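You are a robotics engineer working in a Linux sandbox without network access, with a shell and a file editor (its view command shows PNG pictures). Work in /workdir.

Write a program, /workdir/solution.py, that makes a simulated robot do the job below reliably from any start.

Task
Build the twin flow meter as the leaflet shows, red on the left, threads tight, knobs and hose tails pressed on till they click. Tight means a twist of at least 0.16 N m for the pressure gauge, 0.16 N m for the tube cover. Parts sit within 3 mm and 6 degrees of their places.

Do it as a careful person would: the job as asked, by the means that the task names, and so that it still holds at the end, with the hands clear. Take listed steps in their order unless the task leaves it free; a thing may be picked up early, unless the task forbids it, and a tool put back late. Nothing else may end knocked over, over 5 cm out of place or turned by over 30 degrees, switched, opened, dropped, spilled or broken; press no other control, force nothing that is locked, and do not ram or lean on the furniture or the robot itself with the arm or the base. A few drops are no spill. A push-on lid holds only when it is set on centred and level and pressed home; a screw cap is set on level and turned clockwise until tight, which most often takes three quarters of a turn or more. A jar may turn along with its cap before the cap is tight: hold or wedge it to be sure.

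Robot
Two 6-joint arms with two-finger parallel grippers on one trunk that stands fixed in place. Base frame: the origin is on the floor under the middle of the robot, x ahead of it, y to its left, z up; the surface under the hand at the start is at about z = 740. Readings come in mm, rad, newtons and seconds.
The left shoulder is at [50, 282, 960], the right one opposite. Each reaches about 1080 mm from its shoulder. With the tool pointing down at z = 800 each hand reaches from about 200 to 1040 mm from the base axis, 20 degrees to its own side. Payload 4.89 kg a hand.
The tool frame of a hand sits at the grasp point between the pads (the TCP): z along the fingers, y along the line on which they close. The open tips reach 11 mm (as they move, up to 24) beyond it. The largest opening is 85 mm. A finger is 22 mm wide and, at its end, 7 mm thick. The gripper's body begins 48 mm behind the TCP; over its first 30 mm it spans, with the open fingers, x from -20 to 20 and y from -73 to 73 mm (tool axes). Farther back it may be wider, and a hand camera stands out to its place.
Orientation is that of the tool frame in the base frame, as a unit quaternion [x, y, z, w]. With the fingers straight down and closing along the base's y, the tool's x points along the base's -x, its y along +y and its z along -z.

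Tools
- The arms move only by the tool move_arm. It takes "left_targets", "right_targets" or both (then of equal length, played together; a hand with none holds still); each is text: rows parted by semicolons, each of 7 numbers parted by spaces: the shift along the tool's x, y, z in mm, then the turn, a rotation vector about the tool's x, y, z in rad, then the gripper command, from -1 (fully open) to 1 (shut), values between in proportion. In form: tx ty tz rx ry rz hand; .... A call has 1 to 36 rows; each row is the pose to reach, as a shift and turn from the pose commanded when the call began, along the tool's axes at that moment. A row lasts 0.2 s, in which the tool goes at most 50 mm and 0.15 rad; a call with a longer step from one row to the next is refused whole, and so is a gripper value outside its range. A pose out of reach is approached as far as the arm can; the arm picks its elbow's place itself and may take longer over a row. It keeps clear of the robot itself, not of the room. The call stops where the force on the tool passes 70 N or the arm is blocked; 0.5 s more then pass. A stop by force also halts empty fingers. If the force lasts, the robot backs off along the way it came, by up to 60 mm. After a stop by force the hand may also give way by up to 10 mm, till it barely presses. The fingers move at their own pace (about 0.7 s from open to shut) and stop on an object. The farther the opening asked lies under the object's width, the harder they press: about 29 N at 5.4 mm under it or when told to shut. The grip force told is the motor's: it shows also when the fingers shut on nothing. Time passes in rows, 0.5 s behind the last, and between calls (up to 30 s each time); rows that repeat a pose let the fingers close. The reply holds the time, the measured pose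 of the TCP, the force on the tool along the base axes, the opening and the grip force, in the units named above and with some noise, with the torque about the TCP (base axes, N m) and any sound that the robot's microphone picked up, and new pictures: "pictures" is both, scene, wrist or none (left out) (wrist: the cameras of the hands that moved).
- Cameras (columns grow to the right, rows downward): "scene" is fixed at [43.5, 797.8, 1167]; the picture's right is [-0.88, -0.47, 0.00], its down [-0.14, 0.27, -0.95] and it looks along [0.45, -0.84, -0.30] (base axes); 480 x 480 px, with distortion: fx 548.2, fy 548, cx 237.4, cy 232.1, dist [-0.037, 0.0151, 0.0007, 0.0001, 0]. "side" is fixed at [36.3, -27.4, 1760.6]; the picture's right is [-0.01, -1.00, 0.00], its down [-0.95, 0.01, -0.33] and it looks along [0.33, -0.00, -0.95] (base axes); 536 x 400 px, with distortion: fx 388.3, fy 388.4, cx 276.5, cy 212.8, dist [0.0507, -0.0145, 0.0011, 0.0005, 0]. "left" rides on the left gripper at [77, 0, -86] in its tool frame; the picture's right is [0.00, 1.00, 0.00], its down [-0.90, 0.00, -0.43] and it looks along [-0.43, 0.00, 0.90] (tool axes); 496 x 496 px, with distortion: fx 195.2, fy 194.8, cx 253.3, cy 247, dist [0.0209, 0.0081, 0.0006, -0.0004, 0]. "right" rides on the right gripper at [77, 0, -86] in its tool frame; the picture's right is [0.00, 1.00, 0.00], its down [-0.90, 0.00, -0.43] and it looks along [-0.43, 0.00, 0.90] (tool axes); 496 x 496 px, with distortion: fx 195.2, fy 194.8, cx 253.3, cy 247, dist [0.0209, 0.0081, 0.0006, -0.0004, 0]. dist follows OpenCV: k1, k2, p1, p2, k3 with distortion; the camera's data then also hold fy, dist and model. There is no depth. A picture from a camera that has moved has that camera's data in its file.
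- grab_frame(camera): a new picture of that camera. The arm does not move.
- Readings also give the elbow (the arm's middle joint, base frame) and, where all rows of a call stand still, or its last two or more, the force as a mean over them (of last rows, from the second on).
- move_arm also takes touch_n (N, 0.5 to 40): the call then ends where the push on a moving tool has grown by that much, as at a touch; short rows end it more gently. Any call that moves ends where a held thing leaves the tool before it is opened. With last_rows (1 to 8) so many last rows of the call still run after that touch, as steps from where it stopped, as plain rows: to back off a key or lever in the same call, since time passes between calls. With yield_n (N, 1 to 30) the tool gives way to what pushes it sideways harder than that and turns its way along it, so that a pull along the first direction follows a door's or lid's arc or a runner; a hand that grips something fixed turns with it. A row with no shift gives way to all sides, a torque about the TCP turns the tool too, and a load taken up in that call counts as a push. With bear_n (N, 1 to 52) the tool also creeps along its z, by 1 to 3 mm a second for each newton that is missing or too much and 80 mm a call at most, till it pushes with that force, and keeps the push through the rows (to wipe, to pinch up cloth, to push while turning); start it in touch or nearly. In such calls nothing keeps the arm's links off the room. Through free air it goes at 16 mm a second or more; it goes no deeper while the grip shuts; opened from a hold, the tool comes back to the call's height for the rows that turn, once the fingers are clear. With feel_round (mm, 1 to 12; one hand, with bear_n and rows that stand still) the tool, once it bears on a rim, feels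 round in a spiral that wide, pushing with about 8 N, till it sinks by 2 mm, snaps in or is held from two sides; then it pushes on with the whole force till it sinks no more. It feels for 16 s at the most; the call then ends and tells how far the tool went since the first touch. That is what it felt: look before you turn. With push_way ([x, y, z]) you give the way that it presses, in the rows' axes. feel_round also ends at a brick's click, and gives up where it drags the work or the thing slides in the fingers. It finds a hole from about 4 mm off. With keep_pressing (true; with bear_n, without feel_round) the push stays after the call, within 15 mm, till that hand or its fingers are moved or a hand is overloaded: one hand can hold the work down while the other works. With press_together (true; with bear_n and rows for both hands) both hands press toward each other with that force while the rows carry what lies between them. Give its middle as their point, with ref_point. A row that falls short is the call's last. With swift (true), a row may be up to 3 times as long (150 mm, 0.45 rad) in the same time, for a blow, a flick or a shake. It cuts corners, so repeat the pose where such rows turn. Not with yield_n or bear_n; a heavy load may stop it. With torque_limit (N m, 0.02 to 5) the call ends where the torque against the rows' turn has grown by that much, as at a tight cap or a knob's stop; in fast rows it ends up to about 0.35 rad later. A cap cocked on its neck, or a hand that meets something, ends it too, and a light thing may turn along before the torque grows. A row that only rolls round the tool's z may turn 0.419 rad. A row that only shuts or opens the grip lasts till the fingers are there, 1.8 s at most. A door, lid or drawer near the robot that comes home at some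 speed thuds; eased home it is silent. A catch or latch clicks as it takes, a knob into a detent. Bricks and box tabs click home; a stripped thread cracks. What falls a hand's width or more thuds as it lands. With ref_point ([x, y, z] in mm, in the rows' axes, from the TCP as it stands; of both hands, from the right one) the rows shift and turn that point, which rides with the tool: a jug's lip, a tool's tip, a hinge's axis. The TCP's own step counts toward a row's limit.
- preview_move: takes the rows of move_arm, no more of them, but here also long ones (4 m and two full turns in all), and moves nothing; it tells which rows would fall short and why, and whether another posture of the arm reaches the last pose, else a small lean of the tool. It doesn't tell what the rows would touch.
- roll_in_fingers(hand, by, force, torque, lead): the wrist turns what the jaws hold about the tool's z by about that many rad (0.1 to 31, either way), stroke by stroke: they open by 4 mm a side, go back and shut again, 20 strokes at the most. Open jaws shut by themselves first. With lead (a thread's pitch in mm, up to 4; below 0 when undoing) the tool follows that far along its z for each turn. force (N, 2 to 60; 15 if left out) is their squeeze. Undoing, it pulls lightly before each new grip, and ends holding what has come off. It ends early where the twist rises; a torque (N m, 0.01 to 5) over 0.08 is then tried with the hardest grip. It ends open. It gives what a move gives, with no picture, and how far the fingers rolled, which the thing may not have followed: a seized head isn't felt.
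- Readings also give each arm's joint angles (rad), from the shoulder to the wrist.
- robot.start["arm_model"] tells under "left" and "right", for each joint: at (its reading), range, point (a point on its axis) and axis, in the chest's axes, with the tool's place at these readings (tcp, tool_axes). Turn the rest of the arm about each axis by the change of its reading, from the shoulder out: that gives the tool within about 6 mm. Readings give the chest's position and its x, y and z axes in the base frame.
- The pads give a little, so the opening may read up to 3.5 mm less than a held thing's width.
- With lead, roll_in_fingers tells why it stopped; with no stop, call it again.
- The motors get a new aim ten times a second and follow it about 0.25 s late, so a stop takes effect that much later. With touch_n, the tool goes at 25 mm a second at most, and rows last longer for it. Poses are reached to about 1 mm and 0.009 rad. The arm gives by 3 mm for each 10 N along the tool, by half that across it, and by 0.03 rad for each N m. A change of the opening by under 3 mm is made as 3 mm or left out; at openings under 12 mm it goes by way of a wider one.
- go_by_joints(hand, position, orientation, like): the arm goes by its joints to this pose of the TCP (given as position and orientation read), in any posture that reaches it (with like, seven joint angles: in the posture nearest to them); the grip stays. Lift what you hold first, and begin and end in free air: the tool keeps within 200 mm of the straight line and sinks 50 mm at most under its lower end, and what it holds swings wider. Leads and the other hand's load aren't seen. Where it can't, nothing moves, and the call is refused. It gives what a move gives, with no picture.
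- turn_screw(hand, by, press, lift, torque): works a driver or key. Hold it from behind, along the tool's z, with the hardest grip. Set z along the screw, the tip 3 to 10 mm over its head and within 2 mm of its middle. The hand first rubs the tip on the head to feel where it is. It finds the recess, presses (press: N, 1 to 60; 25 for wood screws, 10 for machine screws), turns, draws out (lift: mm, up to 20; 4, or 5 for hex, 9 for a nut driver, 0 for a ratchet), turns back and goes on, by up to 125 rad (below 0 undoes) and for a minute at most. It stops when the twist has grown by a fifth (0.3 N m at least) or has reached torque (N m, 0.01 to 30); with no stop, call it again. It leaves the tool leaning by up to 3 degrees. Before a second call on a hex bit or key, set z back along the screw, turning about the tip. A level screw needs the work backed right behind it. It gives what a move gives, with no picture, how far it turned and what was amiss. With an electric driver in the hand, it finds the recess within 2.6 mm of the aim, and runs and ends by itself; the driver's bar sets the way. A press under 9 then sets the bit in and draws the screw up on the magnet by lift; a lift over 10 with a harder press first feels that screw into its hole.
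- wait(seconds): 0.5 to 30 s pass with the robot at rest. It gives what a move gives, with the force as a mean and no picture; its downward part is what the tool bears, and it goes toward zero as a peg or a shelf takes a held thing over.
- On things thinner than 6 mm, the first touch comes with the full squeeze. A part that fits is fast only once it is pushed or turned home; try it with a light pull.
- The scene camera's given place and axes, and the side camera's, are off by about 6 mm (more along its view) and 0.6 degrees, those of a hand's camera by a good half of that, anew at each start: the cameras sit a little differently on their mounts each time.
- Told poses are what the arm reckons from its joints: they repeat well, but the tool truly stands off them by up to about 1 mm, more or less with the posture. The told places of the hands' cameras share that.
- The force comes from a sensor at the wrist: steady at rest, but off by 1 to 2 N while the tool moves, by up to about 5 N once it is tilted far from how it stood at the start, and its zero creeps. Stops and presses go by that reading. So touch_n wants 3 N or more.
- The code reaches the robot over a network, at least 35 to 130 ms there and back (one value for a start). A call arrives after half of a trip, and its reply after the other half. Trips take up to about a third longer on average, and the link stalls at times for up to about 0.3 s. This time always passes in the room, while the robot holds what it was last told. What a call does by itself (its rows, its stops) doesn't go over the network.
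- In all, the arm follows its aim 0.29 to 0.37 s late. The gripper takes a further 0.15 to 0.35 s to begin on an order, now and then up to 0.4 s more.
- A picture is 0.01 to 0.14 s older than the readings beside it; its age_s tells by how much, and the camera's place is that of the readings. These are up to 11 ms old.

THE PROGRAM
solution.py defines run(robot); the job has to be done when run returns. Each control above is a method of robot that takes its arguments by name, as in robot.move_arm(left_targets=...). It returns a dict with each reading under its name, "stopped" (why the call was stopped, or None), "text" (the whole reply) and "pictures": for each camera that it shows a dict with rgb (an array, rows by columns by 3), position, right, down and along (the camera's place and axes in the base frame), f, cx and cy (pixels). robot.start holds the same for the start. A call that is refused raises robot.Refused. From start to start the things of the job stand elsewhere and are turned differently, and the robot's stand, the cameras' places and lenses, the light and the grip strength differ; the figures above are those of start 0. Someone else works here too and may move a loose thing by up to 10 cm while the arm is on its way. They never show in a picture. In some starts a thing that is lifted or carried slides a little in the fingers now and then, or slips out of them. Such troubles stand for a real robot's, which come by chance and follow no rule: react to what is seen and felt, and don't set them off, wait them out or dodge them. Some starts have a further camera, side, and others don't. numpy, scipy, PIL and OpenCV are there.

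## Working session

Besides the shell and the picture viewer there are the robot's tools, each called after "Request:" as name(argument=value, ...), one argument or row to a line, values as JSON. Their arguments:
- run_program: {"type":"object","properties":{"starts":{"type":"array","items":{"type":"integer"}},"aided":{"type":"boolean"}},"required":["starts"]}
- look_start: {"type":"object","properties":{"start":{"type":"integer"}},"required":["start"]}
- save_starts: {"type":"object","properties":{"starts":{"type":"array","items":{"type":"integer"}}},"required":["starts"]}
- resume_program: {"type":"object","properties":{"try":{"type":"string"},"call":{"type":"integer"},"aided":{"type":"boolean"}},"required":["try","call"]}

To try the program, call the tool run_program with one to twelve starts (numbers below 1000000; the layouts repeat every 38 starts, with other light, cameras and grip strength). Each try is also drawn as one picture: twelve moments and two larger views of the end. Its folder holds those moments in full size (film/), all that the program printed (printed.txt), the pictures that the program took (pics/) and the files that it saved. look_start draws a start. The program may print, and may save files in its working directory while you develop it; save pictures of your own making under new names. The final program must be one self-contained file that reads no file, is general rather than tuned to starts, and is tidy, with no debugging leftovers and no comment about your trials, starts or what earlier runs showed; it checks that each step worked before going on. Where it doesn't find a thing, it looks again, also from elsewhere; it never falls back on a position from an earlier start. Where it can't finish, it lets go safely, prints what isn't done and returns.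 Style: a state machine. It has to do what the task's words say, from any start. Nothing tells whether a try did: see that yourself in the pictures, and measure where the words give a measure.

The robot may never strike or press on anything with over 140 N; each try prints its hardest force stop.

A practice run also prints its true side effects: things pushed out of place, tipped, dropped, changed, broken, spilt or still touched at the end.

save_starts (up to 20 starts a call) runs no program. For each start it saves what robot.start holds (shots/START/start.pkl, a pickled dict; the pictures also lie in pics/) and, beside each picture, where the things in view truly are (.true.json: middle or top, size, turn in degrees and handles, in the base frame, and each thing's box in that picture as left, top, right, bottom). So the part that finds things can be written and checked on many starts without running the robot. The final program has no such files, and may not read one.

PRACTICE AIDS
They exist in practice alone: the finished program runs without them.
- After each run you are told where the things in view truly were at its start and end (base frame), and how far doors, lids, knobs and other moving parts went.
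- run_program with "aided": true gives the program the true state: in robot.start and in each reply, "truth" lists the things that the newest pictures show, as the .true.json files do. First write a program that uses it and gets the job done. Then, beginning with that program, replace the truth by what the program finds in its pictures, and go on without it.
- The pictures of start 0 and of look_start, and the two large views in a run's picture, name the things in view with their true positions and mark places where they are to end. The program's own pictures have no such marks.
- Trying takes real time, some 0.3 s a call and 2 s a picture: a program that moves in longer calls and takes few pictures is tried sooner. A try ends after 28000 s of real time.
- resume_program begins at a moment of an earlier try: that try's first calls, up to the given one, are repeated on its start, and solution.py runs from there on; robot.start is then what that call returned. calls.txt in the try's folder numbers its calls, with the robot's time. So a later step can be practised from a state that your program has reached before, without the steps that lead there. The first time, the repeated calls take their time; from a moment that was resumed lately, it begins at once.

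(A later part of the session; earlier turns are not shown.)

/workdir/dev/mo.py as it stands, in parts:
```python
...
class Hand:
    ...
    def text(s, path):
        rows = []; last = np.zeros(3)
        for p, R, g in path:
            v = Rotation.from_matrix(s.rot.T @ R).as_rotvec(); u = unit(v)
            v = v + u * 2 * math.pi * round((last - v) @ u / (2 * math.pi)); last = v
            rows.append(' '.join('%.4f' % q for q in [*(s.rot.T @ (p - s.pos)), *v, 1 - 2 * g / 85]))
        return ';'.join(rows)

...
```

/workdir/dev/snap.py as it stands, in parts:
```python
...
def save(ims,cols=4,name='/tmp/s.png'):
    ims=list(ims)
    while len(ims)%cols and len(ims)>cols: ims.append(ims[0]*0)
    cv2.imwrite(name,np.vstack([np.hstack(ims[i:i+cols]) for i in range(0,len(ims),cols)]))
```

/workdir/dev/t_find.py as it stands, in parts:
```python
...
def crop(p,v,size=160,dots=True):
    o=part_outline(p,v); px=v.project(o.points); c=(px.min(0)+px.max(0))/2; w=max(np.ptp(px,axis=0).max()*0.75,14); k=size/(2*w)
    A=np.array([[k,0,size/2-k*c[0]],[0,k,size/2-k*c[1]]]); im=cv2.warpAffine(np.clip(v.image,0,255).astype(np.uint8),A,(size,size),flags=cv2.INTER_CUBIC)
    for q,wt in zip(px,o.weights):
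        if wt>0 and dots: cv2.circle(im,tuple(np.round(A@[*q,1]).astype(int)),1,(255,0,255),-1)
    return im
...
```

View /workdir/runs/033_start367/film.png

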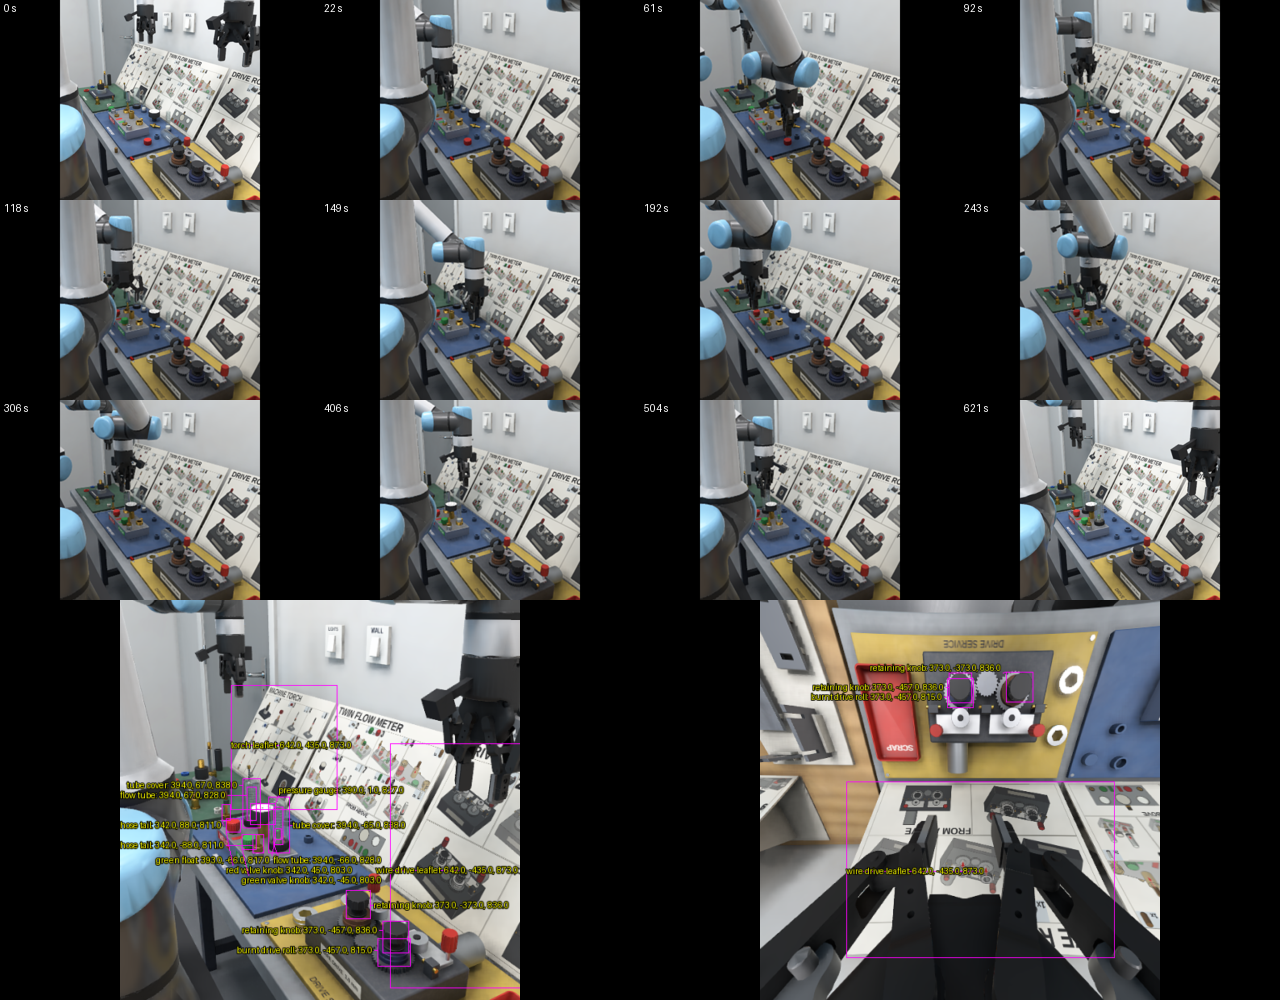

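View /workdir/runs/033_start371/film.png

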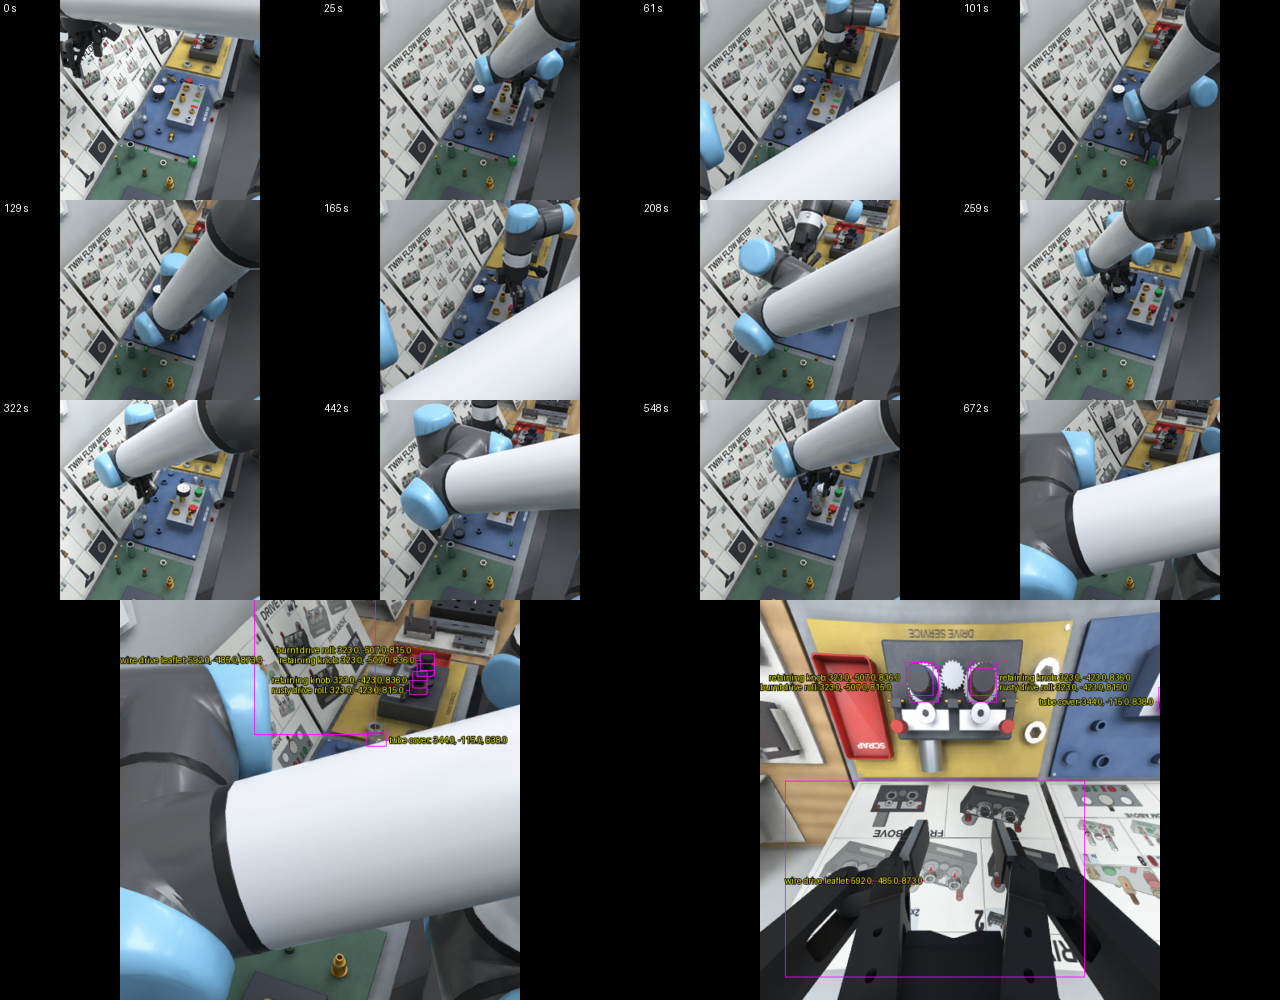

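```bash
cd /workdir && for s in 367 371; do echo == $s; ls runs/033_start$s/pics | grep png | tr '\n' ' '; echo; wc -l runs/033_start$s/calls.txt; grep -n -i "picture\|grab_frame\|roll_in" runs/033_start$s/calls.txt | cut -c1-90 | tail -100 | awk '{printf "%s | ", $0} END {print ""}' | cut -c1-6000; done
```

```text
== 367
000_left.png 000_right.png 000_scene.png 000_side.png 002_left.png 003_right.png 005_right.png 006_left.png 008_right.png 009_left.png 012_right.png 013_left.png 015_left.png 016_right.png 018_left.png 019_right.png 022_left.png 023_right.png 025_left.png 026_right.png 028_right.png 029_left.png 033_left.png 035_left.png 043_right.png 046_right.png 054_right.png 057_right.png 060_right.png 069_right.png 081_right.png 087_left.png 090_left.png 092_left.png 102_left.png 110_left.png 115_left.png 118_left.png 120_left.png 130_left.png 138_left.png 142_left.png 145_left.png 148_left.png 166_right.png 176_right.png 180_right.png 184_right.png 186_right.png 195_right.png 202_right.png 207_right.png 210_right.png 212_right.png 221_right.png 251_right.png 255_right.png 258_right.png 261_right.png 269_right.png 277_right.png 279_right.png 284_left.png 287_left.png 289_left.png 298_left.png 304_left.png 310_right.png 313_right.png 315_right.png 331_right.png 334_right.png 336_right.png 353_left.png 360_left.png 364_left.png 367_left.png 369_left.png 378_left.png 385_left.png 389_left.png 392_left.png 394_left.png 403_left.png 406_left.png 433_left.png 438_right.png 441_right.png 443_right.png 463_left.png 466_left.png 495_left.png 
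452 runs/033_start367/calls.txt
2:2 1.7 s grab_frame | 3:3 1.8 s grab_frame | 5:5 3.5 s grab_frame | 6:6 3.6 s grab_frame | 8:8 5.0 s grab_frame | 9:9 5.0 s grab_frame | 11:11 6.4 s grab_frame | 12:12 6.5 s grab_frame | 14:14 7.9 s grab_frame | 15:15 8.0 s grab_frame | 17:17 9.4 s grab_frame | 18:18 9.5 s grab_frame | 20:20 11.1 s grab_frame | 21:21 11.1 s grab_frame | 23:23 12.5 s grab_frame | 24:24 12.6 s grab_frame | 26:26 14.2 s grab_frame | 27:27 14.2 s grab_frame | 30:30 19.4 s grab_frame | 32:32 21.8 s grab_frame | 38:38 32.7 s grab_frame | 40:40 35.0 s grab_frame | 47:47 58.0 s grab_frame | 50:50 59.4 s grab_frame | 52:52 61.2 s grab_frame | 60:60 71.6 s grab_frame | 69:69 87.3 s grab_frame | 74:74 92.4 s grab_frame | 77:77 93.9 s grab_frame | 79:79 95.7 s grab_frame | 87:87 105.7 s grab_frame | 94:94 115.7 s grab_frame | 98:98 119.7 s grab_frame | 101:101 121.1 s grab_frame | 103:103 122.7 s grab_frame | 111:111 132.8 s grab_frame | 118:118 143.1 s grab_frame | 122:122 145.8 s grab_frame | 125:125 147.2 s grab_frame | 127:127 149.0 s grab_frame | 143:143 172.3 s grab_frame | 152:152 189.9 s grab_frame | 156:156 192.1 s grab_frame | 159:159 193.6 s grab_frame | 161:161 195.3 s grab_frame | 169:169 204.9 s grab_frame | 176:176 213.3 s grab_frame | 180:180 216.1 s grab_frame | 183:183 217.5 s grab_frame | 185:185 219.2 s grab_frame | 193:193 229.6 s grab_frame | 220:220 284.0 s grab_frame | 224:224 286.7 s grab_frame | 227:227 288.1 s grab_frame | 229:229 289.7 s grab_frame | 237:237 299.8 s grab_frame | 244:244 308.8 s grab_frame | 246:246 310.9 s grab_frame | 251:251 316.6 s grab_frame | 254:254 318.0 s grab_frame | 256:256 319.6 s grab_frame | 264:264 330.1 s grab_frame | 270:270 338.2 s grab_frame | 275:275 345.0 s grab_frame | 278:278 346.2 s grab_frame | 280:280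 348.4 s grab_frame | 295:295 371.0 s grab_frame | 298:298 372.5 s grab_frame | 300:300 374.3 s grab_frame | 316:316 398.8 s grab_frame | 322:322 405.9 s grab_frame | 326:326 414.1 s grab_frame | 329:329 415.6 s grab_frame | 331:331 417.4 s grab_frame | 339:339 428.5 s grab_frame | 346:346 437.0 s grab_frame | 350:350 440.1 s grab_frame | 353:353 441.5 s grab_frame | 355:355 443.1 s grab_frame | 363:363 454.2 s grab_frame | 366:366 458.8 s grab_frame | 391:391 513.2 s grab_frame | 396:396 517.6 s grab_frame | 399:399 519.0 s grab_frame | 401:401 520.8 s grab_frame | 420:420 551.9 s grab_frame | 423:423 556.6 s grab_frame | 450:450 617.5 s grab_frame | 
== 371
000_left.png 000_right.png 000_scene.png 000_side.png 002_left.png 003_right.png 005_left.png 006_right.png 008_right.png 009_left.png 012_right.png 013_left.png 015_left.png 016_right.png 018_left.png 019_right.png 021_left.png 022_right.png 025_left.png 026_right.png 028_right.png 029_left.png 033_left.png 035_left.png 043_right.png 045_right.png 054_right.png 057_right.png 060_right.png 069_right.png 081_right.png 087_left.png 090_left.png 092_left.png 102_left.png 111_left.png 116_left.png 119_left.png 121_left.png 140_right.png 149_right.png 154_right.png 157_right.png 159_right.png 176_right.png 179_right.png 181_right.png 199_left.png 207_left.png 211_left.png 214_left.png 217_left.png 225_left.png 232_left.png 236_left.png 239_left.png 241_left.png 250_left.png 277_left.png 281_left.png 284_left.png 287_left.png 295_left.png 302_left.png 307_right.png 310_right.png 312_right.png 321_right.png 327_right.png 331_right.png 334_right.png 336_right.png 345_right.png 352_right.png 357_left.png 360_left.png 363_left.png 379_left.png 382_left.png 384_left.png 389_left.png 390_right.png 392_left.png 393_right.png 395_right.png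 396_left.png 398_left.png 399_right.png 401_left.png 402_right.png 404_left.png 405_right.png 407_left.png 408_right.png 411_left.png 412_right.png 414_right.png 415_left.png 417_right.png 418_left.png 420_left.png 421_right.png 423_left.png 424_right.png 429_left.png 432_left.png 434_left.png 451_right.png 459_right.png 464_left.png 467_left.png 469_left.png 477_left.png 481_left.png 506_left.png 511_right.png 514_right.png 517_right.png 537_left.png 540_left.png 568_left.png 
523 runs/033_start371/calls.txt
27:27 13.7 s grab_frame | 30:30 18.6 s grab_frame | 32:32 20.9 s grab_frame | 38:38 32.1 s grab_frame | 40:40 34.5 s grab_frame | 47:47 57.8 s grab_frame | 50:50 59.2 s grab_frame | 52:52 61.0 s grab_frame | 60:60 70.6 s grab_frame | 69:69 88.5 s grab_frame | 74:74 93.9 s grab_frame | 77:77 95.3 s grab_frame | 79:79 97.2 s grab_frame | 87:87 107.5 s grab_frame | 95:95 118.8 s grab_frame | 99:99 122.2 s grab_frame | 102:102 123.6 s grab_frame | 104:104 125.4 s grab_frame | 120:120 148.8 s grab_frame | 128:128 159.5 s grab_frame | 132:132 166.2 s grab_frame | 135:135 167.6 s grab_frame | 137:137 169.2 s grab_frame | 152:152 189.9 s grab_frame | 155:155 191.3 s grab_frame | 157:157 193.1 s grab_frame | 173:173 217.0 s grab_frame | 180:180 227.3 s grab_frame | 184:184 229.6 s grab_frame | 187:187 231.0 s grab_frame | 189:189 232.8 s grab_frame | 197:197 242.4 s grab_frame | 203:203 249.8 s grab_frame | 207:207 252.1 s grab_frame | 210:210 253.5 s grab_frame | 212:212 255.1 s grab_frame | 220:220 265.3 s grab_frame | 244:244 315.8 s grab_frame | 248:248 319.4 s grab_frame | 251:251 320.8 s grab_frame | 253:253 322.6 s grab_frame | 261:261 332.1 s grab_frame | 267:267 339.9 s grab_frame | 272:272 345.6 s grab_frame | 275:275 347.0 s grab_frame | 277:277 348.6 s grab_frame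 | 285:285 358.4 s grab_frame | 291:291 366.2 s grab_frame | 295:295 368.6 s grab_frame | 298:298 370.0 s grab_frame | 300:300 371.8 s grab_frame | 308:308 381.0 s grab_frame | 315:315 389.3 s grab_frame | 320:320 395.9 s grab_frame | 323:323 397.4 s grab_frame | 325:325 399.2 s grab_frame | 340:340 420.4 s grab_frame | 343:343 421.9 s grab_frame | 345:345 423.6 s grab_frame | 350:350 430.7 s grab_frame | 351:351 430.7 s grab_frame | 353:353 432.2 s grab_frame | 354:354 432.2 s grab_frame | 356:356 433.6 s grab_frame | 357:357 433.7 s grab_frame | 359:359 435.9 s grab_frame | 360:360 436.0 s grab_frame | 362:362 437.4 s grab_frame | 363:363 437.4 s grab_frame | 365:365 439.7 s grab_frame | 366:366 439.7 s grab_frame | 368:368 441.1 s grab_frame | 369:369 441.2 s grab_frame | 371:371 442.5 s grab_frame | 372:372 442.6 s grab_frame | 374:374 443.8 s grab_frame | 375:375 443.8 s grab_frame | 377:377 445.2 s grab_frame | 378:378 445.3 s grab_frame | 380:380 446.8 s grab_frame | 381:381 446.9 s grab_frame | 383:383 449.1 s grab_frame | 384:384 449.2 s grab_frame | 389:389 458.4 s grab_frame | 392:392 459.9 s grab_frame | 394:394 461.6 s grab_frame | 410:410 485.8 s grab_frame | 417:417 494.1 s grab_frame | 422:422 499.6 s grab_frame | 425:425 501.0 s grab_frame | 427:427 502.6 s grab_frame | 435:435 513.1 s grab_frame | 438:438 517.8 s grab_frame | 462:462 568.7 s grab_frame | 467:467 574.0 s grab_frame | 470:470 575.2 s grab_frame | 472:472 577.0 s grab_frame | 491:491 608.8 s grab_frame | 494:494 613.2 s grab_frame | 521:521 668.2 s grab_frame | 
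```

```bash
cd /workdir && python3 - <<'E'
from PIL import Image, ImageDraw
rows=[("367",["176_right","202_right","495_left"]),("371",["207_left","232_left","568_left"])]
W=496
im=Image.new("RGB",(W*3,W*2))
for r,(s,ns) in enumerate(rows):
    for c,n in enumerate(ns):
        p=Image.open(f"runs/033_start{s}/pics/{n}.png").convert("RGB")
        p=p.crop((110,60,390,340)).resize((W,W),Image.LANCZOS)
        ImageDraw.Draw(p).text((4,4),f"{s} {n}",fill=(255,255,0))
        im.paste(p,(c*W,r*W))
im.save("/tmp/filter_check_367_371.png")
E
```

```text
(no output)
```

View /tmp/filter_check_367_371.png

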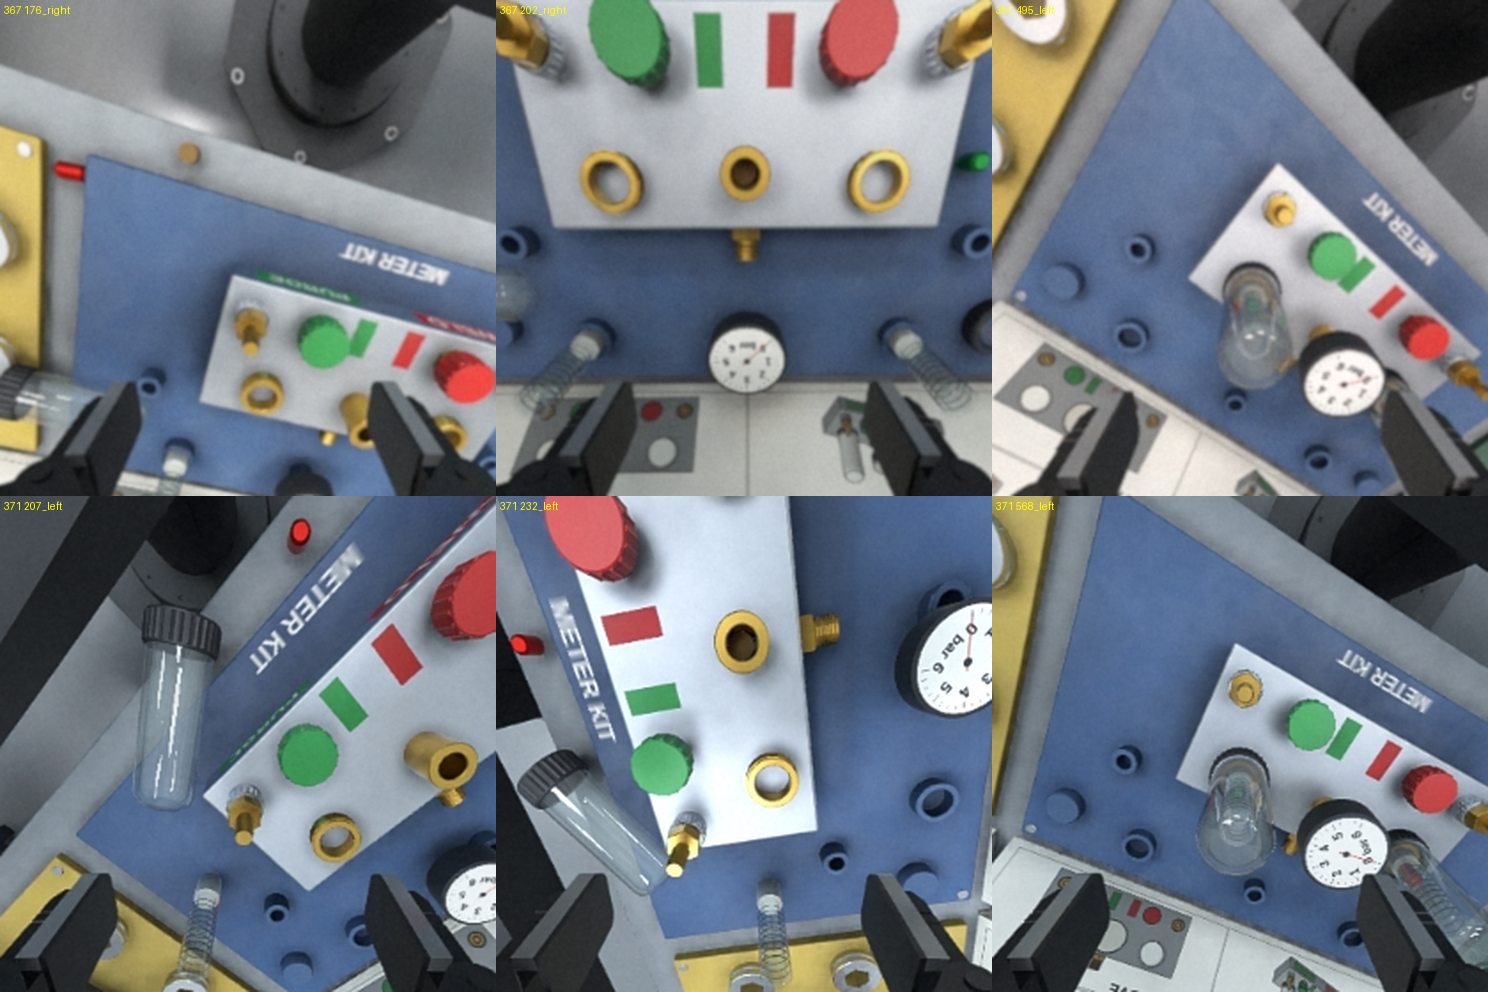

